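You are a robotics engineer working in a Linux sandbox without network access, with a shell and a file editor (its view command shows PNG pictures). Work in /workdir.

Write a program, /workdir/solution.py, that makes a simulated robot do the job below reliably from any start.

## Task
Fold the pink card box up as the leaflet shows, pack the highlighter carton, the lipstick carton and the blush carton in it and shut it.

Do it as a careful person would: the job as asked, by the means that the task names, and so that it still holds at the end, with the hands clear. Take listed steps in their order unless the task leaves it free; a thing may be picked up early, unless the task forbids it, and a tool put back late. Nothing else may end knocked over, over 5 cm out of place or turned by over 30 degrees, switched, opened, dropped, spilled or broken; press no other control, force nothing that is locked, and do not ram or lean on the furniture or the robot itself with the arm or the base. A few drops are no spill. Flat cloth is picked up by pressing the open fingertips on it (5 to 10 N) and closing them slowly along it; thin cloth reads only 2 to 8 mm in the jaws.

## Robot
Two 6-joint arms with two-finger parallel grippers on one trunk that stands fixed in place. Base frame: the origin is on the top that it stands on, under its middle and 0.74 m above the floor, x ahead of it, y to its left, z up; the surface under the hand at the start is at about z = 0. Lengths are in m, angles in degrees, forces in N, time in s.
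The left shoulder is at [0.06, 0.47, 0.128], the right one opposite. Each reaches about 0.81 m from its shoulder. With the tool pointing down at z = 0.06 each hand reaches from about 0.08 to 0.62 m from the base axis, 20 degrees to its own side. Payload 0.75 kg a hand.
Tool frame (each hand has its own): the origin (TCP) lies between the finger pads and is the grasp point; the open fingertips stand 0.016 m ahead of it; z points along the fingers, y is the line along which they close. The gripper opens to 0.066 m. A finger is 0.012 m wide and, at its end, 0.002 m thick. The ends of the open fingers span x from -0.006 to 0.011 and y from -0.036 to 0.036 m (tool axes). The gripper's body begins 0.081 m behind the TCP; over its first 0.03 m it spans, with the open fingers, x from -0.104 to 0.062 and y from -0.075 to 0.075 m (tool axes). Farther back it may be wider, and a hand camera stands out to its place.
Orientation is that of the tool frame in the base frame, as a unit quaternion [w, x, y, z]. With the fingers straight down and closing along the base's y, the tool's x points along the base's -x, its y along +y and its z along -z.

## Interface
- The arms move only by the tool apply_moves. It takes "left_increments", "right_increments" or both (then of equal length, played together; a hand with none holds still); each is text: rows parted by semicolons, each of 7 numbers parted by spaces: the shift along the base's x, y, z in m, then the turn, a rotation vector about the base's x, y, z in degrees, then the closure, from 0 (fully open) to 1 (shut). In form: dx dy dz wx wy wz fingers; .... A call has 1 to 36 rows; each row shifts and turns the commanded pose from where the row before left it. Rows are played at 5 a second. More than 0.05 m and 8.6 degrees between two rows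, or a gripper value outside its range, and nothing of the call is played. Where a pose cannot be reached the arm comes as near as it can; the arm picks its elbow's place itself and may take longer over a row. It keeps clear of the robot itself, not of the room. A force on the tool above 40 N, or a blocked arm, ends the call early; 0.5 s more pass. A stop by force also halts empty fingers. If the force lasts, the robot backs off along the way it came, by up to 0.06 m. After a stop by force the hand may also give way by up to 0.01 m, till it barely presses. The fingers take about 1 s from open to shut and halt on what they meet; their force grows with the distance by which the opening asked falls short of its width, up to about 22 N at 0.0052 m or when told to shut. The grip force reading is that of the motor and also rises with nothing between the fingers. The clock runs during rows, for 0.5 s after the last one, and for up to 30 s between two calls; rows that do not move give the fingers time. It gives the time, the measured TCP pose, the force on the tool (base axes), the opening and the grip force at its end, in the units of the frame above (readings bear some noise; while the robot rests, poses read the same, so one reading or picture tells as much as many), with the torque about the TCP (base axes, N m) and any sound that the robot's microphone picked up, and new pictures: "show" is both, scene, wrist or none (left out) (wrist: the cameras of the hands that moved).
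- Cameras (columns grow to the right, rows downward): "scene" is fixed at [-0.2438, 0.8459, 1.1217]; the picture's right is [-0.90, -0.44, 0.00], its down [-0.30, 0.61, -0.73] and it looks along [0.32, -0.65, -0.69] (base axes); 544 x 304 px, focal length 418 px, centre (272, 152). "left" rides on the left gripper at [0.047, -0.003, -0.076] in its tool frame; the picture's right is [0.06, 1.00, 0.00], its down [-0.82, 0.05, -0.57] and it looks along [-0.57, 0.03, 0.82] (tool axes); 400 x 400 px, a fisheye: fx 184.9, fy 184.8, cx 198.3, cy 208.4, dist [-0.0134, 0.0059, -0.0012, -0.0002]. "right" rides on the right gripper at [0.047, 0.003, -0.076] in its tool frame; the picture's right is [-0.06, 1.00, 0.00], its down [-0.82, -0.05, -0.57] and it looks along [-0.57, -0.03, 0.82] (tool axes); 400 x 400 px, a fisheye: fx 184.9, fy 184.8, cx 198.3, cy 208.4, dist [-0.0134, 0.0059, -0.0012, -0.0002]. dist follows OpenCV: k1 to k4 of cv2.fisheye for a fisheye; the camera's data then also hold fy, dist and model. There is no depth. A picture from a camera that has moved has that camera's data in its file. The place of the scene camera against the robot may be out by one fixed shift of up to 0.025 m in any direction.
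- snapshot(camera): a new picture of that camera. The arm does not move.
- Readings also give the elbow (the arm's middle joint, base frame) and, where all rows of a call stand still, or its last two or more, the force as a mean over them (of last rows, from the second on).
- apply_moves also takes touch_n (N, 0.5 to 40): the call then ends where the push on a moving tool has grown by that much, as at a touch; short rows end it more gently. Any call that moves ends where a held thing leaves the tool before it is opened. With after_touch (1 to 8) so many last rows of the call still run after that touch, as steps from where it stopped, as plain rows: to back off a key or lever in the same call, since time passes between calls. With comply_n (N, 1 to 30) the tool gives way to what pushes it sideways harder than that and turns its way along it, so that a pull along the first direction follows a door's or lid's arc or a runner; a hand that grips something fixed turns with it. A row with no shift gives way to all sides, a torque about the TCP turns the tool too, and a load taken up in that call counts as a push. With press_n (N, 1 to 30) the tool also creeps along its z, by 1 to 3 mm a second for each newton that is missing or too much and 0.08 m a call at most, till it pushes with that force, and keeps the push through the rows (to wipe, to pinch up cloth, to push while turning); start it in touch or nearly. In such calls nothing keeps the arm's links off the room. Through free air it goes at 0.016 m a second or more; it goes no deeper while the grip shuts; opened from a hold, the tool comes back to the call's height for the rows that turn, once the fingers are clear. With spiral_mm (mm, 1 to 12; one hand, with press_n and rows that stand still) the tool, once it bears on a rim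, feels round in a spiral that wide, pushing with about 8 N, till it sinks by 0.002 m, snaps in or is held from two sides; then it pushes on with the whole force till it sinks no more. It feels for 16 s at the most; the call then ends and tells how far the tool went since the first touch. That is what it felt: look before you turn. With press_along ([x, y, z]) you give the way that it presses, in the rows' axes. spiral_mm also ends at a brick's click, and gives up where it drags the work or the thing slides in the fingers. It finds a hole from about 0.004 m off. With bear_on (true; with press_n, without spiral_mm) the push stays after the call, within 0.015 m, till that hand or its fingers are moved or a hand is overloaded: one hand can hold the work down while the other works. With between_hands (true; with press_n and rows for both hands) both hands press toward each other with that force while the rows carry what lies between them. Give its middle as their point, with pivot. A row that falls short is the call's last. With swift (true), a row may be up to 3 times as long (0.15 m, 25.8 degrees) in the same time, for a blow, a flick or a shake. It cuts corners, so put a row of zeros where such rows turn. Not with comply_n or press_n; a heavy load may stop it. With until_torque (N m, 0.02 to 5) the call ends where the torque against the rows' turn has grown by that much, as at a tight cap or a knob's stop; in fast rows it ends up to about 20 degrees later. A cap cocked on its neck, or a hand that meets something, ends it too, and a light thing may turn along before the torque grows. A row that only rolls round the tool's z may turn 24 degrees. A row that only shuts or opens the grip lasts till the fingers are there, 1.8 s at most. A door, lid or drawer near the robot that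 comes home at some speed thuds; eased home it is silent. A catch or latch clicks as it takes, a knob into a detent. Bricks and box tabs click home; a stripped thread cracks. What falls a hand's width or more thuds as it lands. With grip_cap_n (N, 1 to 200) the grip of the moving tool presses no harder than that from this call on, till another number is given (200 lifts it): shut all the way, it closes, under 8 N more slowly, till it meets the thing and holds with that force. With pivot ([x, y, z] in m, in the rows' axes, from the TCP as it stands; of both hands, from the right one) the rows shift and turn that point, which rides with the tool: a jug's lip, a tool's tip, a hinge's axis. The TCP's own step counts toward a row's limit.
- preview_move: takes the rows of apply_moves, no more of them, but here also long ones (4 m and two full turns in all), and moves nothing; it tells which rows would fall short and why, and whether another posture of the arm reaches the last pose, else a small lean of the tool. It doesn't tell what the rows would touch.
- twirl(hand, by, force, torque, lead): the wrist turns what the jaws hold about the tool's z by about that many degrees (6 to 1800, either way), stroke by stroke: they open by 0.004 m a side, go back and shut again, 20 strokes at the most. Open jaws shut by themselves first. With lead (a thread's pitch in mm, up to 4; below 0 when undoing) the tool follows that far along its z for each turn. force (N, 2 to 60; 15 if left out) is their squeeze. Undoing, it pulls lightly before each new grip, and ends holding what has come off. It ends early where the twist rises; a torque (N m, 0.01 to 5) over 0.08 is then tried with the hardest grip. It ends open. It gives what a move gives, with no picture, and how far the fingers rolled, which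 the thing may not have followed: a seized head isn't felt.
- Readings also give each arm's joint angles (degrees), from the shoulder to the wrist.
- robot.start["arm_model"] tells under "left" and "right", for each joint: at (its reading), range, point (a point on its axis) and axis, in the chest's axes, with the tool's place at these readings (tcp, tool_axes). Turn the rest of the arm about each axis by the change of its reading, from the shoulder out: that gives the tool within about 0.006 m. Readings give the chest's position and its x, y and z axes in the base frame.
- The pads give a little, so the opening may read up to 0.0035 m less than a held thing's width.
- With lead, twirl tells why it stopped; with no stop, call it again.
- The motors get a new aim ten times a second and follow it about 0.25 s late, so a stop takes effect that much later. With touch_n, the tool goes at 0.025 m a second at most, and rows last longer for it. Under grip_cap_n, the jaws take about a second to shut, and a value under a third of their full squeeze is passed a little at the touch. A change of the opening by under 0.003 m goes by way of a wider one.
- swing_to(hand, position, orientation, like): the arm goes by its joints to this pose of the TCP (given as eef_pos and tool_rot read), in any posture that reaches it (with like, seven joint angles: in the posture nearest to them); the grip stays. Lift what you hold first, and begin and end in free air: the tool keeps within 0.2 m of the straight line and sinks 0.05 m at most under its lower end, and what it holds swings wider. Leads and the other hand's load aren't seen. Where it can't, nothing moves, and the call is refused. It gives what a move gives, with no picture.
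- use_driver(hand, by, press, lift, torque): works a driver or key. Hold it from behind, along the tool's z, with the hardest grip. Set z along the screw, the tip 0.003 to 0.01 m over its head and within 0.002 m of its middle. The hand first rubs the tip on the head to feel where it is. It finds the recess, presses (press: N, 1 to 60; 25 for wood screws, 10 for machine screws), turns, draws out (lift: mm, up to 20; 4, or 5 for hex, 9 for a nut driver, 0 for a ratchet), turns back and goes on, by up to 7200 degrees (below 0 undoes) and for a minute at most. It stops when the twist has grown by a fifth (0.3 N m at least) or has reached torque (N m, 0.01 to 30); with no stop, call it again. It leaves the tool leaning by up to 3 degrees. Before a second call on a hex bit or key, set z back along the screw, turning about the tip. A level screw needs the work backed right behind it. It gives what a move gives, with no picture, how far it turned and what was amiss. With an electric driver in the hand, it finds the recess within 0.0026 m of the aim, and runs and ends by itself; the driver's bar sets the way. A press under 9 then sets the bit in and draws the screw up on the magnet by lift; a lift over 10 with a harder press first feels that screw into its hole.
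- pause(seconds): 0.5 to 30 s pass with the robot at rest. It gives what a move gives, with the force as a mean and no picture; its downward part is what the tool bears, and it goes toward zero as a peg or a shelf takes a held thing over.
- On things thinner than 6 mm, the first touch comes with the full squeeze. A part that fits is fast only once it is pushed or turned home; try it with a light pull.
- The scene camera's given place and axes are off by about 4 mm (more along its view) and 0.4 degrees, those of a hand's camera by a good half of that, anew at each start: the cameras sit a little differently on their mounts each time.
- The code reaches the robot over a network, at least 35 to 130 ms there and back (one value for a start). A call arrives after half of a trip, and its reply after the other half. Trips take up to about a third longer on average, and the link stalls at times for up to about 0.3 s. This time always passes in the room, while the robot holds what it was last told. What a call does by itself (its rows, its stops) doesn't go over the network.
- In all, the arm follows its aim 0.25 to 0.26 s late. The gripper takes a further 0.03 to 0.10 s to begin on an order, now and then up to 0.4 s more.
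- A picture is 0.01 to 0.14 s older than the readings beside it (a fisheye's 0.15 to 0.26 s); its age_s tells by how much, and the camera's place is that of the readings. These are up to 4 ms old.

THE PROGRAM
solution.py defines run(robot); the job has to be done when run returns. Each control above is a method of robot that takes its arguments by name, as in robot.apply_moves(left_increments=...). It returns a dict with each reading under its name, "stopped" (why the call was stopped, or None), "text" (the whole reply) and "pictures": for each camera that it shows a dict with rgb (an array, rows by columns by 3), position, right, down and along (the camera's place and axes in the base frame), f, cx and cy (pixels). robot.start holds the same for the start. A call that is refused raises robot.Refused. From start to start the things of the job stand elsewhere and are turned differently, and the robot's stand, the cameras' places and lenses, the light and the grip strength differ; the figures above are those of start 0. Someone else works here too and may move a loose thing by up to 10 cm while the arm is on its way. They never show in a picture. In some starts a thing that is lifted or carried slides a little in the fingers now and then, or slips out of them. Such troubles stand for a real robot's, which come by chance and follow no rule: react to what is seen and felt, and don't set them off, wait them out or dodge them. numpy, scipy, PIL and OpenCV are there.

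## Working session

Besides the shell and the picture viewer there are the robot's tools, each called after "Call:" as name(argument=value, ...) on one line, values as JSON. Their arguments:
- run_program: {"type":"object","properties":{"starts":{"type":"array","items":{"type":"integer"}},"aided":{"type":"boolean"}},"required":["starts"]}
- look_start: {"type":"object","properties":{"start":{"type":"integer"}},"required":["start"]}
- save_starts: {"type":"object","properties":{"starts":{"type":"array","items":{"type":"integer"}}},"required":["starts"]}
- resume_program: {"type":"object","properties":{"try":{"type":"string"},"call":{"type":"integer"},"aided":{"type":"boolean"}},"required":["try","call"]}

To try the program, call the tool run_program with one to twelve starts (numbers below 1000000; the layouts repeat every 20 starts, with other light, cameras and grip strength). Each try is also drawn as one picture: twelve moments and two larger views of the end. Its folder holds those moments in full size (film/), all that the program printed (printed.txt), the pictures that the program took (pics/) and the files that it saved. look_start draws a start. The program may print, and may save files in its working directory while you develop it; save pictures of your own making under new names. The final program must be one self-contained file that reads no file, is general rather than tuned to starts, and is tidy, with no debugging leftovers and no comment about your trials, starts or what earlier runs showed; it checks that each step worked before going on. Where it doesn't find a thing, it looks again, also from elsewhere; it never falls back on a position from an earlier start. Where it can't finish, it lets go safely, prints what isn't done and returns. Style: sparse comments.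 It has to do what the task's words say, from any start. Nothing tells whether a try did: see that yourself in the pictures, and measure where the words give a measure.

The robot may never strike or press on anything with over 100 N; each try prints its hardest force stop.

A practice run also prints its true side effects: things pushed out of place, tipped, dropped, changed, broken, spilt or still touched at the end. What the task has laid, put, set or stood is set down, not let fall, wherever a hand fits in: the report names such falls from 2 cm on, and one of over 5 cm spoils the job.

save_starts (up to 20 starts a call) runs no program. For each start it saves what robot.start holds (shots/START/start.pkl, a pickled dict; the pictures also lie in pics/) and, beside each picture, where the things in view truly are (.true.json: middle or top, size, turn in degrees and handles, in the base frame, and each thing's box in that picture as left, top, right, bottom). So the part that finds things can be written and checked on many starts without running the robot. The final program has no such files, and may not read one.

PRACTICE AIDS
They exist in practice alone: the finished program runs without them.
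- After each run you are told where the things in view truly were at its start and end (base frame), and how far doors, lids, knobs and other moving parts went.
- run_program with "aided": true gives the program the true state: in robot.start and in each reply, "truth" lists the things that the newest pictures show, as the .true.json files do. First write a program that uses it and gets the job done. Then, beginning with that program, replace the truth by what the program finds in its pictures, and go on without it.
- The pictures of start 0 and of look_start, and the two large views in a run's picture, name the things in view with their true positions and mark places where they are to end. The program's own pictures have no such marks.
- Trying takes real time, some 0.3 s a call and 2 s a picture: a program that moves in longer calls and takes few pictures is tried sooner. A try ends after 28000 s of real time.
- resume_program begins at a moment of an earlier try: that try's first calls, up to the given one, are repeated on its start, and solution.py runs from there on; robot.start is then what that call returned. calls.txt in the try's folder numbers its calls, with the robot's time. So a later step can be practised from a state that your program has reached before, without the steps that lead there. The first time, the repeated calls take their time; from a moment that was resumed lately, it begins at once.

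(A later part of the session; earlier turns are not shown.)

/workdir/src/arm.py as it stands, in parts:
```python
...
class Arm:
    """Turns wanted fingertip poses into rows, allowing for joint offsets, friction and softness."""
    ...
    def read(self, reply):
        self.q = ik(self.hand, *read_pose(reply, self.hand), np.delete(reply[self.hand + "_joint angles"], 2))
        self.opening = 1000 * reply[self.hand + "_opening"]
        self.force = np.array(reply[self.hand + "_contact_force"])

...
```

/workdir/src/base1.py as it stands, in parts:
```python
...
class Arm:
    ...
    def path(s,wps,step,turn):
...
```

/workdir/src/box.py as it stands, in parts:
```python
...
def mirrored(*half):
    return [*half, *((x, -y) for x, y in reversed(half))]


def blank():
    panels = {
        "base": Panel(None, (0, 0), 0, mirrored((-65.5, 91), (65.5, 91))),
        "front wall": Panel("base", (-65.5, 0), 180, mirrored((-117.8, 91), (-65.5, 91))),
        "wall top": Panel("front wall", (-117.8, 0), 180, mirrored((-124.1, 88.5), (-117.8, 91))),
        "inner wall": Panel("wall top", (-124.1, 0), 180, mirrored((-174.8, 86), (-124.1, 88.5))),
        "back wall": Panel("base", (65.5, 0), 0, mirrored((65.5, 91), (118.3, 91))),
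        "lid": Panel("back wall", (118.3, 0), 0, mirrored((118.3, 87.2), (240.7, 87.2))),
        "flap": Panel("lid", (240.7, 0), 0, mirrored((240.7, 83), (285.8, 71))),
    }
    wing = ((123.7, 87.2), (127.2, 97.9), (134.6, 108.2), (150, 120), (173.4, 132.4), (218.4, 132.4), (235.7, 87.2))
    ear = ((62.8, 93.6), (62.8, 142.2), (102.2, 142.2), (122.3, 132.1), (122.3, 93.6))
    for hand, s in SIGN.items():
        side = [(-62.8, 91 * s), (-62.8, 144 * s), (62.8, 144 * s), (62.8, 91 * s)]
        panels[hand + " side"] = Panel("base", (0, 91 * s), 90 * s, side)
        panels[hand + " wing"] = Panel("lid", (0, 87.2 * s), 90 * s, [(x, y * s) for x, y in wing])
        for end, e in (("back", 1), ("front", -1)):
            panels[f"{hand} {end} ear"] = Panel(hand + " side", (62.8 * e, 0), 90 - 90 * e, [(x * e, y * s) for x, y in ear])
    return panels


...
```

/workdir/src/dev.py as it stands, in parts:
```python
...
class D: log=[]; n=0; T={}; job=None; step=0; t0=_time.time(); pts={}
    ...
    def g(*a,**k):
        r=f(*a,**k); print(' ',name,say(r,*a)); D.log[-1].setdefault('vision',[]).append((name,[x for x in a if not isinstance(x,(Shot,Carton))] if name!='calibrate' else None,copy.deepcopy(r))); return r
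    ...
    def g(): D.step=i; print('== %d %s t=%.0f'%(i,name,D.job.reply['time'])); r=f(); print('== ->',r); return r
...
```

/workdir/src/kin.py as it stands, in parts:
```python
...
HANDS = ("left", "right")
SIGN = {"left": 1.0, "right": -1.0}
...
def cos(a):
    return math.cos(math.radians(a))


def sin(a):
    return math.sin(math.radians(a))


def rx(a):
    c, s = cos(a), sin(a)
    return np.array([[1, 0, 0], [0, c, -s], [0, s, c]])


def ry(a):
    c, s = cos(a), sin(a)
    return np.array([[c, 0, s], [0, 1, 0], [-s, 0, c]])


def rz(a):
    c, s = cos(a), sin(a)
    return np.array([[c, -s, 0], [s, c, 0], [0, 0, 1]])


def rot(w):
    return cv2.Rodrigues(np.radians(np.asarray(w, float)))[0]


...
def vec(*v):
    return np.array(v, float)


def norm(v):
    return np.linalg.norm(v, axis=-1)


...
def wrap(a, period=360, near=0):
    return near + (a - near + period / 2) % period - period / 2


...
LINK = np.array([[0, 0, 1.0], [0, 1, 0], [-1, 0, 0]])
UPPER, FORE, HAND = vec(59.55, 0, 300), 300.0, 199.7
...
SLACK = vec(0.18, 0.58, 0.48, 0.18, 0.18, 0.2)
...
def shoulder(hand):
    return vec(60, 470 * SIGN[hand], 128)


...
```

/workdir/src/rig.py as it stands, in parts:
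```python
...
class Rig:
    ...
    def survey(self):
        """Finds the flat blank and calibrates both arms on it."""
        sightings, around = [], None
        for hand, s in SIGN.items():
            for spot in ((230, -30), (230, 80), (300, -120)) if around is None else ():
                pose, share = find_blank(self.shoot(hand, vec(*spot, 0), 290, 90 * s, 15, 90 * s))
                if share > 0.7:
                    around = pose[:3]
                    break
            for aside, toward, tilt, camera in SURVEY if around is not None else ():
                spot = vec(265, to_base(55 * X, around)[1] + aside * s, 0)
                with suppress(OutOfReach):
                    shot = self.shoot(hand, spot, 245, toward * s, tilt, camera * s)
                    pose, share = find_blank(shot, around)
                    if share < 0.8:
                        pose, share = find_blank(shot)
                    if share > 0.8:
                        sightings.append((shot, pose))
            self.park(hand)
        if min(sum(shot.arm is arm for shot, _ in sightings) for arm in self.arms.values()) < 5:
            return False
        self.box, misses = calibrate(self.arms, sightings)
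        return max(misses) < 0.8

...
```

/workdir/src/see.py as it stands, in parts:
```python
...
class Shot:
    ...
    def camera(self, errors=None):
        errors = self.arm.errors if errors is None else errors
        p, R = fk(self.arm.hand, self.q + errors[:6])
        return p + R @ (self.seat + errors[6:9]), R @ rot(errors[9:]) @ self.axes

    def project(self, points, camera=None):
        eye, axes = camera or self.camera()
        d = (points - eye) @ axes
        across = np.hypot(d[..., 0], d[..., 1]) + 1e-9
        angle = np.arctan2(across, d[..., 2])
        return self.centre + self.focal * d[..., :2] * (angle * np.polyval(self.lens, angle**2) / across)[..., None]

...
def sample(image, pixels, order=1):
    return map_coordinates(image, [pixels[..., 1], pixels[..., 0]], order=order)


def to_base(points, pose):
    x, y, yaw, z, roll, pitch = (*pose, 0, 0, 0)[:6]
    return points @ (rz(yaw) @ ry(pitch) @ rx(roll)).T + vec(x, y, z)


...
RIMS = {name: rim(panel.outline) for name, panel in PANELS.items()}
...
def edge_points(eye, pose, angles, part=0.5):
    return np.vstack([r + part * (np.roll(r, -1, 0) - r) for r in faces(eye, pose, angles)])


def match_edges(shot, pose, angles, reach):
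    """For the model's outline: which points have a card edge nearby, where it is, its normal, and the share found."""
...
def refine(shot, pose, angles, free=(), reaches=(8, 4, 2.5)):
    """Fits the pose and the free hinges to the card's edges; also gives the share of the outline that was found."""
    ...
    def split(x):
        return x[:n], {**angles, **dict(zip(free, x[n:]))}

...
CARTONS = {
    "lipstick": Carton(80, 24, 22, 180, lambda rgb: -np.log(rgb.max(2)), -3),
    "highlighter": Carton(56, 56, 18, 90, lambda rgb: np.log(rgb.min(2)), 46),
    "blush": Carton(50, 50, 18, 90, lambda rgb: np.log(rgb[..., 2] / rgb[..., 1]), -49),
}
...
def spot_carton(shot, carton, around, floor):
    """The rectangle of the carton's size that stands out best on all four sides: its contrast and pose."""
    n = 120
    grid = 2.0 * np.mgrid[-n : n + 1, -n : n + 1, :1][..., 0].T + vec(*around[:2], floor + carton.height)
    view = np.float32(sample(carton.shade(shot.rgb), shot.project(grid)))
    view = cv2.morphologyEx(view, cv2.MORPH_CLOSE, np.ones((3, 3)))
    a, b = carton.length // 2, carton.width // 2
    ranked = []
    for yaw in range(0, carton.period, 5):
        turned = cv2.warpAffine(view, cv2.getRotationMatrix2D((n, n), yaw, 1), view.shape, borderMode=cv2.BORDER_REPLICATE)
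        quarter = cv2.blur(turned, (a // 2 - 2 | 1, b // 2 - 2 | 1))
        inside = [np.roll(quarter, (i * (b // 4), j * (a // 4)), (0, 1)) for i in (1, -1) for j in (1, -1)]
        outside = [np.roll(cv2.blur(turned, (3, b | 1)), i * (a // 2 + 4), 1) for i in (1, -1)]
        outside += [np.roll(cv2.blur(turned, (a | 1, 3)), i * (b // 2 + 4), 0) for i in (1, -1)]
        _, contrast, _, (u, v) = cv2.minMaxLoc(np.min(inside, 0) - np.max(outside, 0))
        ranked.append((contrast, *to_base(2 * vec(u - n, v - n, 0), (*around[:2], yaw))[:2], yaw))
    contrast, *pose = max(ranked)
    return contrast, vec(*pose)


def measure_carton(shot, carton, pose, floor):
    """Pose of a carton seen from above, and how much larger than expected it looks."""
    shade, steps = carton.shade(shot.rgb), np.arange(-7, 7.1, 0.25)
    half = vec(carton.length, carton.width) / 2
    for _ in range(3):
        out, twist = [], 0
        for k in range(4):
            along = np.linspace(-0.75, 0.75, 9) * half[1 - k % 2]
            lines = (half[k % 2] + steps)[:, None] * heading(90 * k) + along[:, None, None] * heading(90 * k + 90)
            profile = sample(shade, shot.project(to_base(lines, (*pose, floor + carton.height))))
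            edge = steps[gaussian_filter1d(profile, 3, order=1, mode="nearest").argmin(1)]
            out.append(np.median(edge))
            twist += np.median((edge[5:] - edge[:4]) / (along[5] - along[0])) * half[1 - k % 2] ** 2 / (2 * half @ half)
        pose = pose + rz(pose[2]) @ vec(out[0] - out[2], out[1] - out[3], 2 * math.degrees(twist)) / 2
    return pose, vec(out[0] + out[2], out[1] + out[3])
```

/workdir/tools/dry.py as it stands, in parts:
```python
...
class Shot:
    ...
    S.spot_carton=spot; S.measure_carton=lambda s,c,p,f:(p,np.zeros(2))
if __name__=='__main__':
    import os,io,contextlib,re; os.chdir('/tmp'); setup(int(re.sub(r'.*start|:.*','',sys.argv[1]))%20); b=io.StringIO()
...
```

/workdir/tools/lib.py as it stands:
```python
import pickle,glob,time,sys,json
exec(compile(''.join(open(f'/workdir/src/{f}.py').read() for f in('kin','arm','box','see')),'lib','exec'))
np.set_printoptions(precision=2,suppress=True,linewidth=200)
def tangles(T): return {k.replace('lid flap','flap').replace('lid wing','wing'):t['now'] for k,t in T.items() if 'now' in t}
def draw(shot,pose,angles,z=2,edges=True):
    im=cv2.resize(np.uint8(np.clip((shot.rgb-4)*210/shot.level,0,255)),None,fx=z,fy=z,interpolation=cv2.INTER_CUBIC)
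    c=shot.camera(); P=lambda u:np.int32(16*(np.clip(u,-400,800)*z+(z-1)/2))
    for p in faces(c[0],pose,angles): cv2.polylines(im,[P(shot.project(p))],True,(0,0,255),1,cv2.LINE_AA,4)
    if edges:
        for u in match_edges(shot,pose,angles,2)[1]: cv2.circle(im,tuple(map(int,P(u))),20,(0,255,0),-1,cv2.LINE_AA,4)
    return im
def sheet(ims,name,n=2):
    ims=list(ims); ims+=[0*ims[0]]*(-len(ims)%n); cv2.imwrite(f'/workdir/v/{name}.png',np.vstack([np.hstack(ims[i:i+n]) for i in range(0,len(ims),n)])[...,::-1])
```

View /workdir/runs/032_start18/film.png

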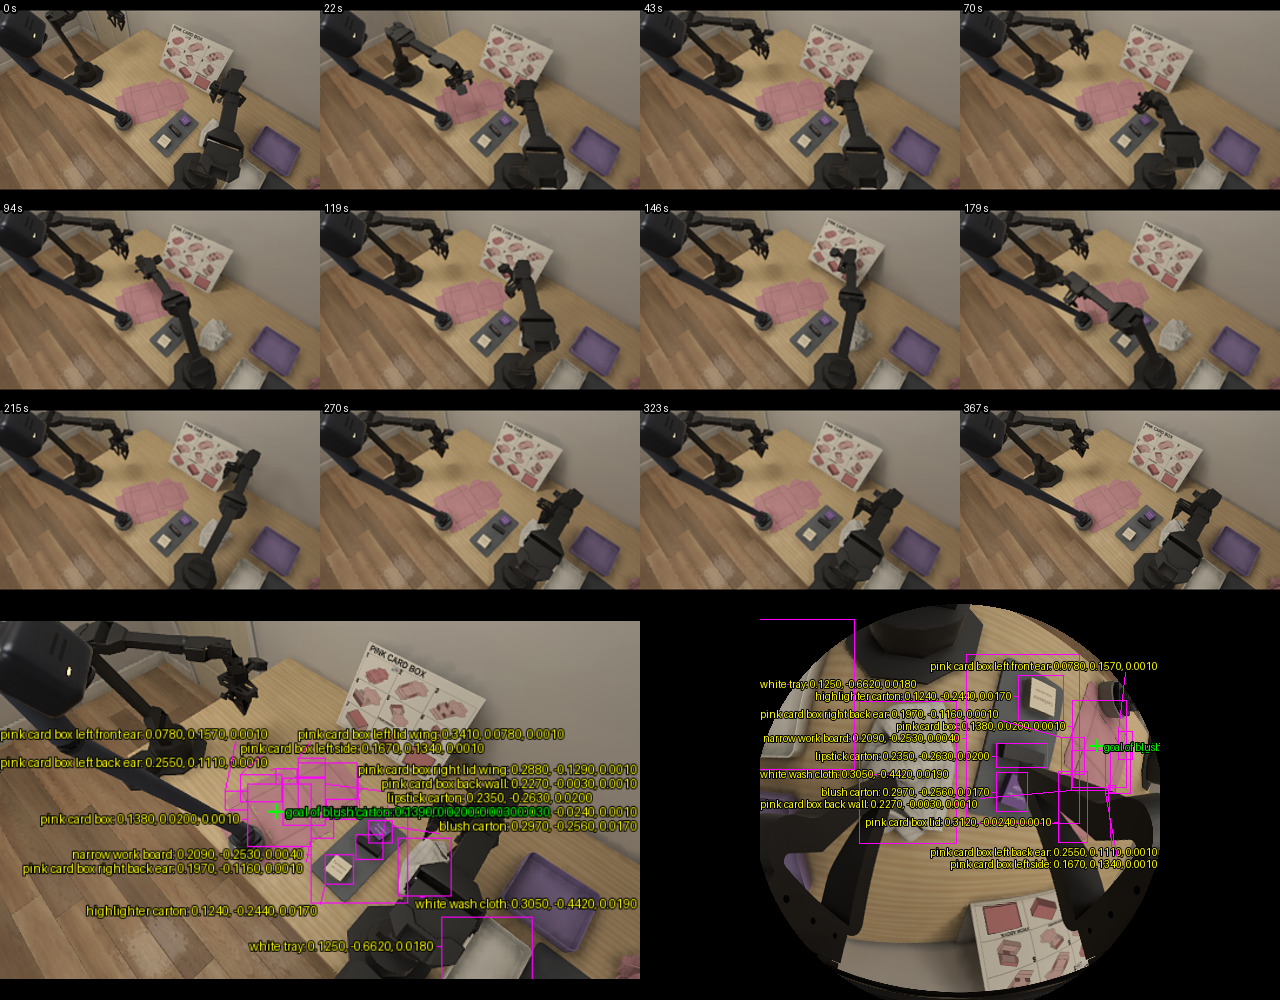

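```bash
cd /workdir && cat >> tools/lib.py <<'E'
def load(run): return pickle.load(open(sorted(glob.glob(f'/workdir/runs/{run}')or glob.glob(f'/workdir/runs/{run}*'))[-1]+'/log.pkl','rb'))
def shot_of(e,errors=None):
    h=list(e['pictures'])[0]; a=Arm(h,e); a.errors=e['state']['arms'][h]['errors'] if errors is None else errors; return Shot(a,e)
E
cd tools && python3 - <<'E'
from lib import *
for st in (3,18):
  k=0
  for e in load(f'032_start{st}'):
    x=[l for l in e['text'].split('\n') if not l.startswith(('left_','right_','chest','time','left joints','right joints'))]
    if x and k<4: k+=1; print(st,e['n'],e['stopped'],x,[k for k in e if not k.startswith(('left','right','chest'))][:6],e['goal']['right'],e['right_joint angles'])
for st in (0,3,8,10,17,18):
    L=[e for e in load(f'032_start{st}') if e['pictures']]
    for e in (L[0],L[12]): p=list(e['pictures'].values())[0]; print(st,p['f'],p['fy'],p['cx'],p['cy'],p['dist']*100,shot_of(e).seat)
E
```

```text
18 45 None ["right hand out of reach, approached as far as the arm can: row 8 (row 8: the arm would meet the robot's body; short by 0.028 m and 2.0 degrees)"] ['stopped', 'text', 'time', 'truth', 'pictures', 'tag'] [96.92 34.62 58.04  2.67 86.2  -9.11] [91.2, 29.7, 0.0, 63.2, 2.0, 84.1, -11.3]
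18 46 None ["right hand out of reach, approached as far as the arm can: row 6 (row 6: the arm would meet the robot's body; short by 0.009 m and 5.0 degrees)"] ['stopped', 'text', 'time', 'truth', 'pictures', 'tag'] [124.24  15.59  88.8    2.67  74.48 162.48] [91.2, 29.9, 0.0, 61.1, 2.1, 86.0, -9.8]
18 47 None ['right hand out of reach, approached as far as the arm can: row 12 (row 12: the arm is stretched; short by 0.01 m and 5.0 degrees)'] ['stopped', 'text', 'time', 'truth', 'pictures', 'tag'] [105.77  45.46  40.22   2.64  69.18  -1.97] [87.4, 55.3, 0.0, 14.4, 7.2, 99.6, -57.7]
18 50 None ['right hand out of reach, approached as far as the arm can: row 5 (row 5: the arm is stretched; short by 0.02 m and 2.0 degrees)'] ['stopped', 'text', 'time', 'truth', 'pictures', 'tag'] [ 24.48  33.12  60.12   2.34  77.63 -25.04] [10.7, 54.9, 0.0, 16.4, 0.2, 119.6, -54.5]
0 184.9 184.8 198.3 208.4 [-1.34  0.59 -0.12 -0.02] [ 47.07  -2.43 -75.94]
0 184.9 184.8 198.3 208.4 [-1.34  0.59 -0.12 -0.02] [ 46.32   3.45 -75.63]
3 184.9 184.8 198.3 208.4 [-1.34  0.59 -0.12 -0.02] [ 46.81  -2.8  -75.77]
3 184.9 184.8 198.3 208.4 [-1.34  0.59 -0.12 -0.02] [ 47.12   3.12 -76.06]
8 184.9 184.8 198.3 208.4 [-1.34  0.59 -0.12 -0.02] [ 47.06  -3.08 -75.79]
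8 184.9 184.8 198.3 208.4 [-1.34  0.59 -0.12 -0.02] [ 46.98   2.53 -76.54]
10 184.9 184.8 198.3 208.4 [-1.34  0.59 -0.12 -0.02] [ 47.28  -2.76 -75.89]
10 184.9 184.8 198.3 208.4 [-1.34  0.59 -0.12 -0.02] [ 47.14   3.58 -75.72]
17 184.9 184.8 198.3 208.4 [-1.34  0.59 -0.12 -0.02] [ 46.84  -2.84 -75.57]
17 184.9 184.8 198.3 208.4 [-1.34  0.59 -0.12 -0.02] [ 46.2    2.77 -76.42]
18 184.9 184.8 198.3 208.4 [-1.34  0.59 -0.12 -0.02] [ 46.88  -2.78 -75.97]
18 184.9 184.8 198.3 208.4 [-1.34  0.59 -0.12 -0.02] [ 46.9    2.95 -76.1 ]
```

```bash
cd /workdir/tools && cat > cal2.py <<'E'
from lib import *
Q=np.load('../v/truepose.npy')
def data(run):
    M=[]
    for e in load(run):
        v=[x for x in e.get('vision',[]) if x[0]=='find_blank']
        if v and v[-1][2][1]>.8:
            s=shot_of(e,np.zeros(12)); pose=refine(s,v[-1][2][0],{},reaches=(3,2.5))[0]; f,seen,n,_=match_edges(s,pose,{},2)
            M.append((s,pose,f,seen,n,e))
    return M
if __name__=='__main__':
    R=[];ims=[]
    for st in (0,3,8,10,17,18):
        M=data(f'032_start{st}'); o=[]
        for s,pose,f,seen,n,e in M:
            r=np.full(len(f),np.nan); P=edge_points(s.camera()[0],pose,{})[f]; r[f]=((seen-s.project(P))*n).sum(1); R.append(r); o.append(np.nanmedian(abs(r)))
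        print(st,np.array(o))
        if st in(0,10): ims+=[draw(M[i][0],M[i][1],{})[:480] for i in (3,8)]
    sheet(ims,'a')
    R=np.array(R); P=edge_points(1e3*Z,(0,0,0),{}); ok=np.isfinite(R).sum(0)>15; i=0
    for name,r in RIMS.items():
        j=np.arange(i,i+len(r)); i+=len(r); j=j[ok[j]]; print(name,' '.join('%d'%round(10*v) for v in np.nanmedian(R[:,j],0)))
E
python3 cal2.py
```

```text
0 [0.11 0.11 0.11 0.11 0.09 0.1  0.1  0.08 0.1  0.13 0.11 0.12 0.13 0.11 0.09 0.11 0.1 ]
3 [0.1  0.1  0.08 0.1  0.09 0.07 0.08 0.07 0.1  0.1  0.09 0.09 0.13 0.09 0.07 0.09]
8 [0.11 0.1  0.1  0.1  0.1  0.09 0.08 0.1  0.1  0.11 0.09 0.1  0.12 0.08 0.11 0.1  0.12]
10 [0.14 0.11 0.09 0.12 0.2  0.09 0.1  0.08 0.11 0.08 0.1  0.14 0.09 0.09 0.08 0.09 0.1 ]
17 [0.12 0.11 0.13 0.14 0.15 0.1  0.11 0.12 0.13 0.1  0.09 0.12 0.1  0.08 0.1  0.1  0.11]
18 [0.08 0.11 0.09 0.1  0.07 0.07 0.13 0.08 0.1  0.12 0.13 0.1  0.13 0.11 0.09 0.1  0.11]
base 
front wall 
wall top -1 -2 -4 -1
inner wall -2 0 0 0 1 1 1 1 1 1 1 1 2 2 1 1 1 1 1 0 0 -2 -2 -1 -1 1 6 7 7 8 8 6 3 -1 -1 -1 -1 -1 -1 -1 -1 -1 -1 -1 -1 0 4 7 6 7 7 6 5 1 -1 -1 -2
back wall 
lid 6 2 2 3 3 8
flap 2 0 0 0 0 0 0 0 0 -1 -1 0 0 0 0 0 0 0 0 0 0 1 1 1 1 1 0 0 1 0 0 1 1 1 1 1 0 1 -1 -1 0 0 0 0 0 0 0 0 3
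left side -2 -1 -1 -1 -1 -1 0 0 -1 0 0 0 0 0 -1 -1 -1 0 0 0 0 0 -1 -1 -1 -2 2
left wing 3 1 0 0 0 0 0 -1 -1 -2 -2 0 0 0 0 0 0 0 -1 -1 0 0 1 0 -1 -1 1 1 -2 -1 1 0 -3
left back ear -2 -2 -1 -1 -1 -1 -2 -1 0 0 0 -1 0 0 0 0 0 0 0 2
left front ear 1 0 0 0 1 1 0 0 0 1 0 0 -1 -1 0 0 0 0 0 0 -1
right side 1 -2 -1 0 0 0 0 0 0 0 0 0 0 0 0 0 0 0 0 0 0 0 -1 -1 -1 -1 -2
right wing -3 0 0 -1 -2 0 1 -2 -2 0 1 0 0 -2 -1 0 -1 0 -1 0 0 -1 -2 -2 -1 -1 -1 0 0 0 0 1 2
right back ear 2 -1 0 0 0 0 0 0 0 0 0 0 -1 -2 -1 -1 -1 -1 -1 -2 -9
right front ear -1 0 0 1 1 0 0 0 0 1 1 1 0 0 1 0 0 0 0 0 1
```

View /workdir/v/a.png

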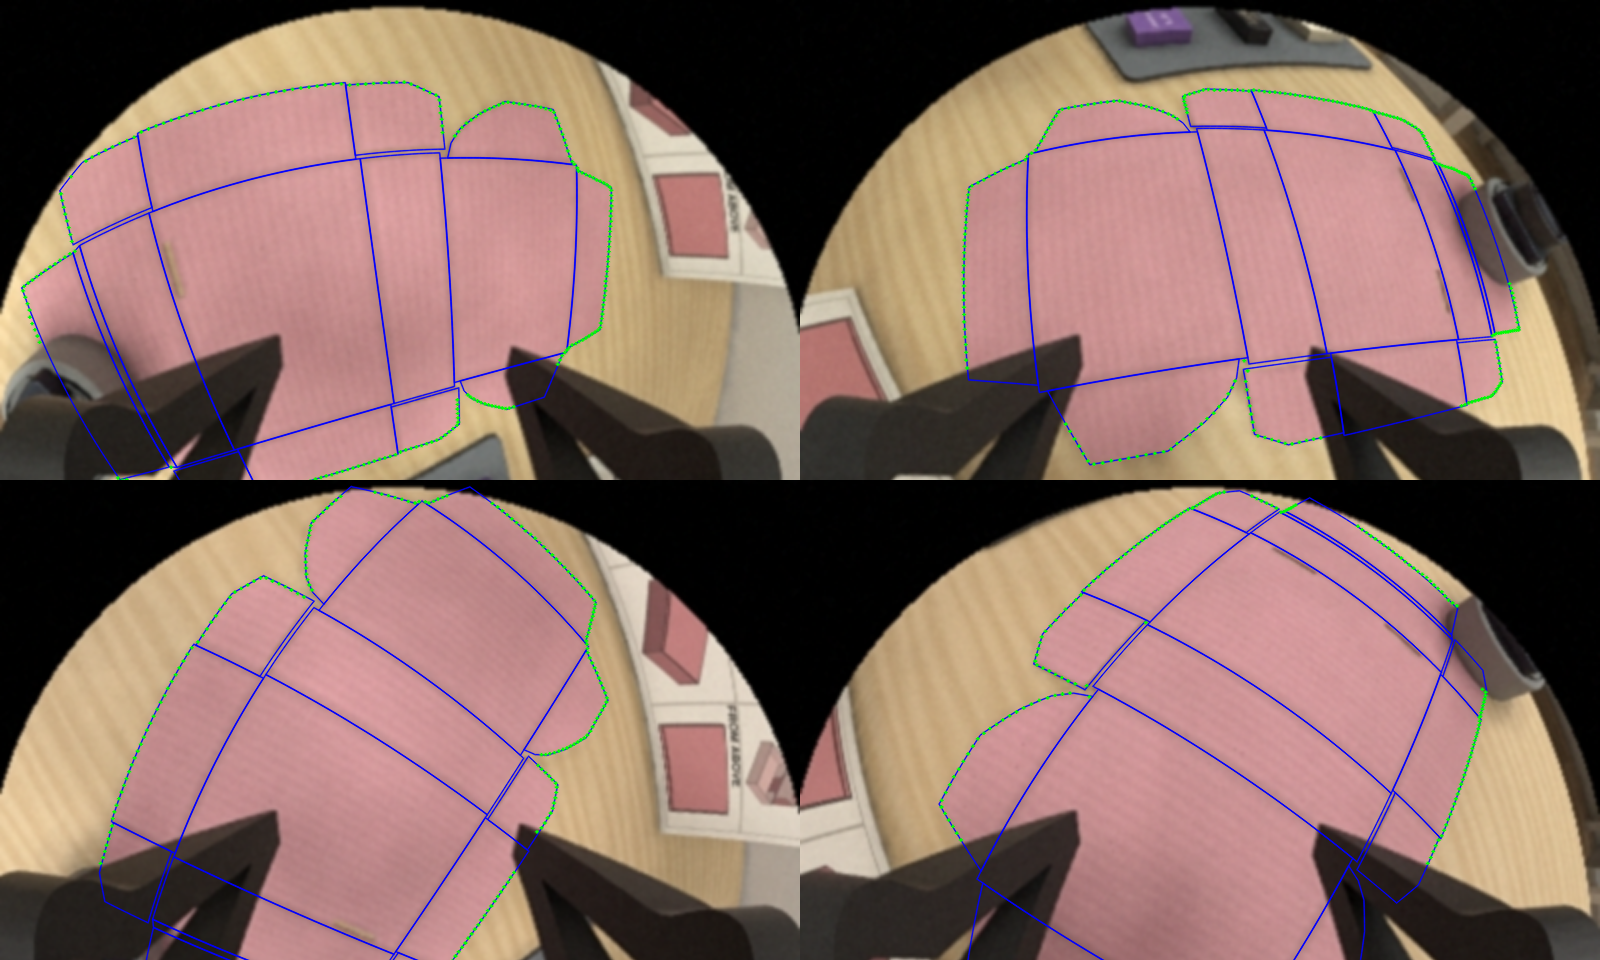

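```bash
cd /workdir && python3 - <<'E'
s=open('src/box.py').read()
s=s.replace('''def blank():
''','''def blank():
    tab = ((-174.8, 31), (-176.6, 35), (-176.6, 65), (-174.8, 69))
''').replace("mirrored((-174.8, 86),","mirrored(*tab, (-174.8, 86),")
open('src/box.py','w').write(s)
E
cd tools && cat > cal3.py <<'E'
from cal2 import *
import os
def grav(h,q):
    s=-SIGN[h]; U=ry(q[1]); F=U@ry(q[2]-90); W=F@rx(s*q[3]); T=W@ry(q[4])@rx(s*q[5]); e=U@UPPER; w=e+F[:,0]*300; c=w+T@vec(100,0,15)
    tq=lambda ax,o,ms:sum(m*np.cross(p-o,-Z)@ax for m,p in ms)/100
    return vec(0,tq(Y,0*e,[(.8,e*.7),(.75,(e+w)/2),(.8,c)]),tq(Y,e,[(.75,(e+w)/2),(.8,c)]),tq(s*F[:,0],w,[(.8,c)]),tq(W[:,1],w,[(.8,c)]),tq(s*T[:,0],w,[(.8,c)]))
G=dict(base=3,tilt=2,link=4,scale=6,sag=6,back=6,sin=6,cos=6,sin2=6,cos2=6,lens=3,gsign=6,twist=8,side=3,k=1)
SIG=dict(base=2,tilt=.3,link=1.5,scale=1,sag=.3,back=.2,sin=.4,cos=.4,sin2=.3,cos2=.3,lens=1,gsign=.2,twist=.3,side=1,k=.003)
IDX={};n=13
for k,v in G.items(): IDX[k]=np.arange(n,n+v); n+=v
N=n
def cam(s,e,x):
    h=s.arm.hand; g=lambda k:x[IDX[k]]; r=np.radians(s.q)
    if 'g' not in e: e['g']=grav(h,s.q)
    q=s.q+x[:6]+g('scale')*(s.q-vec(60,15,85,0,70,0))/100+g('sag')*e['g']+g('gsign')*np.tanh(e['g']*10)+g('back')*e['state']['arms'][h]['lean']/SLACK+g('sin')*np.sin(r)+g('cos')*np.cos(r)+g('sin2')*np.sin(2*r)+g('cos2')*np.cos(2*r)
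    sg=-SIGN[h]; l=g('link'); t=g('twist'); d=g('side'); U=rot((*g('tilt'),0))@rz(sg*q[0])@rx(t[0])@ry(q[1]); F=U@rx(t[1])@rz(t[2])@ry(q[2]-90)@rz(t[3]); T=F@rx(sg*q[3])@rz(t[4])@ry(q[4])@rz(t[5])@rx(sg*q[5])
    p=shoulder(h)+g('base')+U@(UPPER+vec(l[0],d[0],l[1]))+F@vec(FORE+l[2],0,d[1])+T[:,0]*(HAND+l[3])+F@rx(sg*q[3])@Y*d[2]; R=T@LINK
    return p+R@(s.seat+x[6:9]),R@rot(x[9:12])@s.axes
def lin(st,run):
    M=data(run); L=load(run); st0=[e for e in L if 'after' in e and norm(e['after']['arms']['left']['errors'])][0]['after']; x0=np.zeros(2*N+3); x0[-3:]=st0['box']
    for i,h in enumerate(HANDS): x0[i*N:i*N+12]=st0['arms'][h]['errors']
    A=[];b=[]
    for s,pose,f,seen,n,e in M:
        P=edge_points(1e3*Z,(0,0,0),{})[f]; own=((s.project(to_base(P,pose))-seen)*n).sum(1); w=1/np.sqrt(1+(own/.3)**2)/.35; i=HANDS.index(s.arm.hand); f0,c0,l0=s.focal.copy(),s.centre.copy(),list(s.lens)
        def r(x):
            y=x[i*N:i*N+N]; le=y[IDX['lens']]; s.focal,s.centre=f0+le[0],c0+le[1:]; s.lens[-2]=l0[-2]+y[IDX['k']][0]
            return (((s.project(to_base(P,x[-3:]),cam(s,e,y))-seen)*n).sum(1)+y[12])*w
        r0=r(x0); J=np.zeros((len(r0),2*N+3))
        for j in [*range(i*N,i*N+N),-3,-2,-1]: x=x0.copy(); x[j]+=1e-4; J[:,j]=(r(x)-r0)*1e4
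        A.append(J); b.append(J@x0-r0)
    return A,b
S0=vec(1.5,1,1,3,2,3,3,3,3,.25,.25,.25,.5)
def solve(Ab,sig,true=None):
    A,b=np.vstack(Ab[0]),np.concatenate(Ab[1]); s=np.full(N,1e-6); s[:13]=S0
    for k,v in sig.items(): s[IDX[k]]=v
    s=np.r_[s,s,1e4,1e4,1e4]; B=A*s; H=B.T@B+np.eye(len(s)); y=np.linalg.solve(H,B.T@b)
    return y*s,((B@y-b)**2).sum()+y@y+np.linalg.slogdet(H)[1]
ST=(0,3,8,10,17,18)
if not os.path.exists('../v/lin.pkl'): pickle.dump({st:lin(st,f'032_start{st}') for st in ST},open('../v/lin.pkl','wb'))
D=pickle.load(open('../v/lin.pkl','rb'))
def show(sig):
    R=[solve(D[st],sig) for st in ST]; return sum(r[1] for r in R),np.array([r[0][-3:]-Q[st] for r,st in zip(R,ST)]),R
if __name__=='__main__':
    sig={}
    for it in range(5):
        c={k:show({**sig,k:SIG[k]}) for k in G if k not in sig}; print(round(show(sig)[0]),{k:(round(v[0]),round(float(np.sqrt((v[1][:,:2]**2).sum(1).mean())),1)) for k,v in c.items()})
        k=min(c,key=lambda k:c[k][0]); sig[k]=SIG[k]; print(k,c[k][1].round(1).tolist())
        if it<3: print(np.array([np.r_[r[0][IDX[k]],r[0][N+IDX[k]]] for r in c[k][2]]))
E
time python3 cal3.py
```

```text
13971 {'base': (11680, 3.4), 'tilt': (11501, 3.1), 'link': (11949, 3.4), 'scale': (11523, 3.0), 'sag': (11817, 3.0), 'back': (11189, 3.0), 'sin': (11307, 3.1), 'cos': (11164, 3.1), 'sin2': (11437, 3.0), 'cos2': (11046, 3.2), 'lens': (13622, 3.2), 'gsign': (12995, 3.1), 'twist': (11906, 3.2), 'side': (12185, 3.1), 'k': (13935, 3.1)}
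cos2 [[-5.7, -1.5, -0.5], [-2.4, -1.3, -1.2], [-2.2, -0.5, 0.0], [2.0, 1.5, 0.4], [0.8, 0.3, -0.4], [1.7, -1.7, -0.0]]
[[ 0.1   0.03  0.08  0.18 -0.04  0.05 -0.07 -0.07  0.06  0.19  0.1  -0.07]
 [ 0.02 -0.15 -0.18  0.05  0.12 -0.04 -0.25 -0.38 -0.27  0.2   0.02 -0.1 ]
 [ 0.1  -0.01 -0.11  0.16 -0.04  0.02  0.03 -0.03 -0.15 -0.15  0.07 -0.05]
 [ 0.11  0.23  0.04  0.05  0.06  0.06 -0.16 -0.8   0.33  0.29 -0.08 -0.02]
 [-0.01  0.   -0.15  0.08  0.05 -0.02  0.04  0.13 -0.09 -0.19 -0.02  0.  ]
 [ 0.11 -0.05 -0.01  0.1  -0.03 -0.04  0.09  0.65 -0.41 -0.27  0.07 -0.01]]
11046 {'base': (10155, 3.5), 'tilt': (9215, 2.8), 'link': (10281, 3.6), 'scale': (9845, 3.5), 'sag': (10177, 3.4), 'back': (9471, 3.2), 'sin': (10094, 3.3), 'cos': (10452, 3.3), 'sin2': (9652, 3.5), 'lens': (10763, 3.3), 'gsign': (10504, 3.1), 'twist': (9630, 3.3), 'side': (9338, 3.9), 'k': (10959, 3.2)}
tilt [[-5.1, -1.4, -0.7], [-1.0, -0.9, -1.0], [-1.4, -0.1, -0.2], [3.1, 1.2, 0.3], [0.9, 0.4, -0.5], [0.3, -1.9, -0.3]]
[[ 0.02  0.43  0.01 -0.1 ]
 [ 0.13  0.16  0.66 -0.08]
 [ 0.29  0.62  0.12 -0.3 ]
 [ 0.13  0.43 -0.17  0.41]
 [ 0.14  0.22  0.07 -0.12]
 [ 0.1   0.32  0.08 -0.62]]
9215 {'base': (8160, 3.2), 'link': (8516, 3.1), 'scale': (8292, 3.5), 'sag': (8451, 3.4), 'back': (8087, 2.7), 'sin': (8416, 3.4), 'cos': (8768, 2.8), 'sin2': (8150, 3.4), 'lens': (8999, 2.9), 'gsign': (8814, 3.1), 'twist': (8115, 3.2), 'side': (8033, 3.6), 'k': (9135, 2.8)}
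side [[-5.0, -2.5, -0.7], [-3.4, -0.8, -1.1], [-2.2, -0.0, -0.2], [4.8, -0.2, 0.2], [0.9, 1.5, -0.4], [0.3, -2.2, -0.2]]
[[-0.71  2.06 -0.18  0.37 -0.72  1.6 ]
 [-0.09 -2.24 -0.04 -1.53 -2.2   2.88]
 [-0.66 -1.28  0.9  -0.02 -0.94 -0.29]
 [-0.81  4.23  0.33 -0.89  0.94  1.01]
 [ 0.66 -0.75 -0.13  0.06  0.97 -0.31]
 [-0.91  0.22  0.14  0.12  0.6   0.29]]
8033 {'base': (7706, 3.5), 'link': (7822, 3.9), 'scale': (7664, 3.7), 'sag': (7739, 3.6), 'back': (7551, 3.3), 'sin': (7718, 3.7), 'cos': (7726, 3.6), 'sin2': (7608, 3.6), 'lens': (7865, 3.7), 'gsign': (7497, 3.9), 'twist': (7570, 3.8), 'k': (7993, 3.7)}
gsign [[-4.9, -2.5, -0.7], [-3.6, -1.0, -1.1], [-2.3, 0.2, -0.2], [5.4, 1.2, 0.2], [1.1, 1.8, -0.4], [-0.0, -2.3, -0.2]]
7497 {'base': (7337, 3.7), 'link': (7382, 4.2), 'scale': (7298, 3.8), 'sag': (7397, 3.7), 'back': (7203, 3.5), 'sin': (7225, 3.8), 'cos': (7368, 3.8), 'sin2': (7251, 3.8), 'lens': (7313, 3.9), 'twist': (7228, 4.0), 'k': (7467, 3.9)}
back [[-5.4, -2.5, -0.7], [-3.1, -0.7, -1.0], [-2.4, -0.4, -0.1], [3.6, 1.0, 0.3], [1.3, 1.6, -0.4], [-0.1, -2.3, -0.2]]
real	0m15.293s
user	0m16.903s
sys	0m0.219s
```

```bash
cd /workdir/tools && cat > cal4.py <<'E'
from cal3 import *
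for st in (0,10,18):
    x,_=solve(D[st],dict(base=3,tilt=.4)); print(st,x[-3:]-Q[st],x[13:18],x[N+13:N+18]); o=[]
    for k,(J,b) in enumerate(zip(*D[st])):
        i=int(abs(J[:,N]).sum()>0); Jq=J[:,i*N:i*N+6]; o.append((i,np.linalg.solve(Jq.T@Jq+np.eye(6)*4,Jq.T@(b-J@x))))
    l=[v for i,v in o if i==0]; r=[v for i,v in o if i]
    for a,b in zip(l,[np.zeros(6)]*(len(l)-len(r))+r): print(' '.join('%5.2f'%v for v in a),' | ',' '.join('%5.2f'%v for v in b))
print(np.sqrt(np.diag(np.linalg.inv(Jq.T@Jq))))
s=pickle.load(open('../shots/0/start.pkl','rb'))
for st in (0,10,17):
    s=pickle.load(open(f'../shots/{st}/start.pkl','rb')); print([ (j['point'],j['axis']) for j in (s['arm_model']['right']['joints'] if 'joints' in s['arm_model']['right'] else [])][:2], s['chest position'])
E
python3 cal4.py
```

```text
0 [-4.25 -2.44 -0.71] [ 0.06 -1.2   2.22  0.24  0.57] [-0.06  1.2  -1.96 -0.1   0.09]
-0.12 -0.19  0.34  0.17 -0.22 -0.12  |   0.00  0.00  0.00  0.00  0.00  0.00
 0.05  0.05 -0.13 -0.12  0.14  0.17  |  -0.18 -0.16  0.26  0.30 -0.20 -0.41
-0.23  0.16 -0.22  0.18  0.23 -0.44  |  -0.00  0.12 -0.20 -0.08  0.18 -0.02
-0.04 -0.22  0.35  0.06 -0.26  0.05  |   0.01  0.05 -0.07 -0.04  0.09  0.03
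-0.00  0.21 -0.29  0.06  0.11  0.07  |   0.04 -0.12  0.04 -0.08 -0.04  0.15
 0.17  0.03 -0.22 -0.04  0.39  0.00  |  -0.28 -0.15  0.25  0.39 -0.40 -0.59
 0.13  0.14 -0.33 -0.10  0.36  0.19  |  -0.06 -0.23  0.28  0.00 -0.26 -0.07
-0.13  0.20 -0.06  0.39  0.06 -0.48  |  -0.09  0.15 -0.10  0.04  0.10 -0.11
-0.06 -0.11  0.31  0.09 -0.14 -0.17  |   0.03  0.00 -0.00 -0.05 -0.02  0.20
10 [3.84 2.08 0.33] [ 0.13 -3.65  0.62  0.44  0.6 ] [-0.13  3.65 -0.75 -0.28  0.63]
-0.02 -0.35  0.54  0.01 -0.35  0.27  |   0.00  0.00  0.00  0.00  0.00  0.00
-0.02  0.05 -0.12 -0.03  0.08 -0.12  |   0.03 -0.07  0.05 -0.07 -0.03  0.08
-0.05  0.06 -0.28 -0.14  0.42  0.11  |   0.09 -0.02 -0.03 -0.22 -0.04  0.21
 0.08  0.08 -0.18 -0.09  0.16  0.09  |   0.03 -0.20  0.29  0.05 -0.27 -0.13
 0.06  0.06 -0.11 -0.01  0.03  0.02  |  -0.01 -0.07  0.10  0.00  0.00 -0.08
-0.07  0.04 -0.05  0.12  0.02 -0.14  |   0.05 -0.02  0.05  0.00  0.05  0.00
 0.04  0.09 -0.13 -0.02  0.16  0.07  |   0.20  0.35 -0.45 -0.28  0.43  0.25
-0.19  0.06 -0.01  0.25  0.11 -0.45  |   0.01  0.12 -0.08  0.09 -0.07 -0.05
-0.00 -0.08  0.18 -0.01 -0.16  0.03  |  -0.08  0.04  0.04  0.12  0.06 -0.06
18 [ 0.71 -2.35 -0.27] [ 0.18 -0.18  0.97  0.1   0.34] [-0.18  0.18  0.09 -0.   -0.58]
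-0.20 -0.15  0.27  0.21 -0.18 -0.23  |   0.00  0.00  0.00  0.00  0.00  0.00
 0.13  0.01 -0.12 -0.22  0.15  0.28  |  -0.01 -0.15  0.28 -0.03 -0.28 -0.01
-0.22  0.09 -0.06  0.26  0.15 -0.38  |   0.05  0.08 -0.32 -0.36  0.32  0.32
-0.01  0.05 -0.07  0.03  0.06 -0.09  |   0.02  0.04 -0.08 -0.00  0.08  0.04
-0.02  0.26 -0.24  0.08  0.04 -0.03  |   0.03 -0.10  0.10 -0.03 -0.09  0.03
 0.22 -0.05 -0.27 -0.04  0.56  0.26  |  -0.06 -0.11  0.34 -0.16 -0.41  0.06
 0.14  0.03 -0.06 -0.13  0.14  0.21  |   0.06 -0.26  0.42 -0.08 -0.28  0.16
-0.04  0.07  0.02  0.15 -0.01 -0.25  |  -0.16  0.12 -0.22  0.04  0.36 -0.02
-0.11 -0.01  0.25  0.23 -0.14 -0.29  |  -0.01  0.07 -0.07  0.01  0.05  0.10
[0.03 0.1  0.17 0.04 0.11 0.11]
[] [0.0, -0.0001, 0.128]
[] [-0.0003, 0.0002, 0.1281]
[] [-0.0002, 0.0001, 0.128]
```

```bash
cd /workdir && python3 - <<'E'
s=open('src/see.py').read()
s=s.replace('twist += np.median','twist -= np.median')
s=s.replace('''    view = np.float32(sample(carton.shade(shot.rgb), shot.project(grid)))
    view = cv2.morphologyEx(view, cv2.MORPH_CLOSE, np.ones((3, 3)))
''','''    pixels = shot.project(grid)
    view = cv2.morphologyEx(np.float32(sample(carton.shade(shot.rgb), pixels)), cv2.MORPH_CLOSE, np.ones((3, 3)))
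    clear = np.float32((pixels[..., 1] < 155) & (norm(pixels - shot.centre) < 185) & (grid[..., 0] < 480))
''').replace('''        turned = cv2.warpAffine(view, cv2.getRotationMatrix2D((n, n), yaw, 1), view.shape, borderMode=cv2.BORDER_REPLICATE)
''','''        turn = cv2.getRotationMatrix2D((n, n), yaw, 1)
        turned = cv2.warpAffine(view, turn, view.shape, borderMode=cv2.BORDER_REPLICATE)
''').replace('''cv2.minMaxLoc(np.min(inside, 0) - np.max(outside, 0))''','''cv2.minMaxLoc((np.min(inside, 0) - np.max(outside, 0)) * cv2.warpAffine(clear, turn, view.shape))''')
open('src/see.py','w').write(s)
E
cd tools && cat > tcart.py <<'E'
from lib import *
ims=[]
for run in sys.argv[1:]:
    L=load(run); err=L[-1]['state']['arms']['right']['errors']; out={n:[] for n in CARTONS}; k=0
    for e in L:
        if 'right' not in e['pictures'] or not any(v[0]=='spot_carton' for v in e.get('vision',[])): continue
        try: s=shot_of(e,err)
        except Exception: continue
        if s.q is None: continue
        eye=s.camera()[0]; k+=1
        if k==1: ims.append(np.uint8(np.clip(s.rgb,0,255))[:250])
        for n,c in CARTONS.items():
            t=e['T'][n+' carton']; tp=1000*np.array(t['centre'])[:2]; con,p=spot_carton(s,c,eye,8); good=norm(p[:2]-tp)<20
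            if good:
                p2,ex=measure_carton(s,c,p,8); out[n].append('+%.2f'%con+(' (%.1f %.1f %.1f; %.1f %.1f)'%(*(p2[:2]-tp),wrap(p2[2]-t['yaw'],c.period),*ex) if norm(tp-eye[:2])<45 else ''))
            elif con>.1: out[n].append('-%.2f@%d,%d'%(con,*p[:2]))
    for n in out: print(run,n[:4],' '.join(out[n]))
sheet(ims,'a',3)
E
time python3 tcart.py 032_start{0,3,8,10,17,18}
```

```text
032_start0 lips +0.25 +0.27 -0.23@-18,-449 +0.27 +0.34
032_start0 high +0.48 +0.47 +0.51 (-7.3 0.0 -0.2; 0.5 0.5) +0.47 +0.41
032_start0 blus +0.39 (-6.7 -3.1 -0.1; 2.5 2.2) +0.39 (-6.8 -3.5 -0.1; 2.5 2.2) +0.40 (-7.0 -3.0 0.0; 2.5 2.5) +0.39 (-7.5 -3.9 -0.1; 1.5 1.5)
032_start3 lips -0.18@252,-271 +0.30 -0.16@242,-207 +0.80 +0.25 (2.2 0.4 -6.2; 0.2 -3.8) -0.18@378,-422 -0.19@255,-220 +0.22 -0.19@252,-272 -0.20@25,-266 +0.30 -0.20@26,-263 -0.25@242,-200 -0.20@251,-270 -0.21@258,-264
032_start3 high +0.58 +0.66 (-5.0 3.3 -1.3; 1.2 1.0) -0.25@463,94 -0.12@327,-381 +0.52 -0.42@346,-410 -0.13@228,-250 +0.57 +0.62 (-5.0 3.3 -1.1; 0.8 0.5) +0.66 (-5.1 2.5 -1.1; 1.2 1.0) +0.62 (-4.8 3.8 -1.1; 1.0 1.0) +0.58
032_start3 blus +0.39 +0.30 +0.33 +0.41 +0.09 +0.41 +0.38 +0.31 -0.19@238,-214 +0.39 +0.38 (-4.8 -1.3 -1.1; 1.5 2.0)
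032_start8 lips +0.22 +0.22 -0.20@37,-293 +0.22 +0.41
032_start8 high +0.53 +0.53 +0.56 (-2.3 1.1 -0.1; 1.0 1.0) +0.53
032_start8 blus +0.40 +0.40 +0.41 +0.41 (-0.1 -0.1 -0.4; 1.2 1.8)
032_start10 lips +0.21 +0.21 -0.26@342,-338 -0.27@324,-553 -0.40@225,-328 +0.19 (6.6 1.3 0.7; -0.2 0.8) -0.70@10,4 -0.24@2,4 -0.23@5,4
032_start10 high +0.71 +0.29 -0.17@312,-329 -0.18@254,-676 +0.74 +0.78 -0.43@-54,-65 -0.50@-57,-65
032_start10 blus +0.37 +0.39 +0.34
032_start17 lips +0.23 +0.23 -0.14@386,-451 -0.25@306,-554 +0.87 +0.22 (7.8 0.0 -8.3; -2.8 -0.5) -0.14@9,-272 -0.95@98,-317 -0.19@243,-318 -0.79@12,7 -0.25@25,6 -0.22@10,9
032_start17 high +0.55 +0.69 -0.16@340,-431 -0.15@165,-679 +0.51 +0.60 +0.54 -0.39@-50,-57 -0.44@-49,-58
032_start17 blus +0.42 (-0.6 0.5 -0.2; 2.2 2.0) +0.36 +0.35 +0.43 +0.41
032_start18 lips -0.21@168,-280 +0.28 -0.20@5,-5 -0.15@164,-216 -0.16@268,-226 -0.63@183,-257 -0.21@84,-195 -0.21@79,-204 -0.21@167,-281 -0.23@66,-206 +0.15 (2.7 -2.2 6.5; -0.5 1.8) -0.43@10,2 -0.23@5,-2 -0.22@13,-6 -0.18@15,0 -0.15@160,-410 -0.23@393,-443 -0.17@395,-442 -0.18@296,-241 -0.17@-53,-521 -0.97@182,-262 -0.25@135,-460 -0.35@132,-465 -0.23@376,-455 -0.12@53,-520 -0.18@129,-473 -0.22@86,-288 -0.22@87,-289 -0.24@-72,-541 -0.22@377,-456 -0.76@178,-273 -0.23@85,-287 -0.26@85,-287 -0.22@272,-284 -0.66@179,-272 -0.25@84,-287
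032_start18 high +0.56 +0.52 (-0.2 -0.9 0.5; 0.5 0.8) -0.19@24,-53 -0.15@63,53 +0.46 -0.18@476,-161 -0.17@331,-393 +0.36 +0.36 -0.27@-71,-59 -0.28@-68,-61 -0.23@-21,62 -0.15@339,-388 -0.20@351,-401 -0.19@355,-401 -0.13@238,-248 -0.11@148,-377 -0.16@335,-388 -0.18@-14,-352 -0.12@334,-395 -0.14@333,-394 -0.17@15,-419 -0.20@331,-391 +0.49 +0.49 -0.13@154,-372 -0.14@332,-394 -0.20@142,-236 -0.11@337,-411 +0.30 -0.17@335,-387 -0.20@141,-240 +0.49
032_start18 blus +0.39 +0.29 +0.29 +0.32 +0.37 +0.39 +0.29 +0.36 +0.28 +0.39 (-0.9 -3.8 0.8; 1.8 1.8) +0.28
real	0m20.323s
user	0m19.617s
sys	0m0.133s
```

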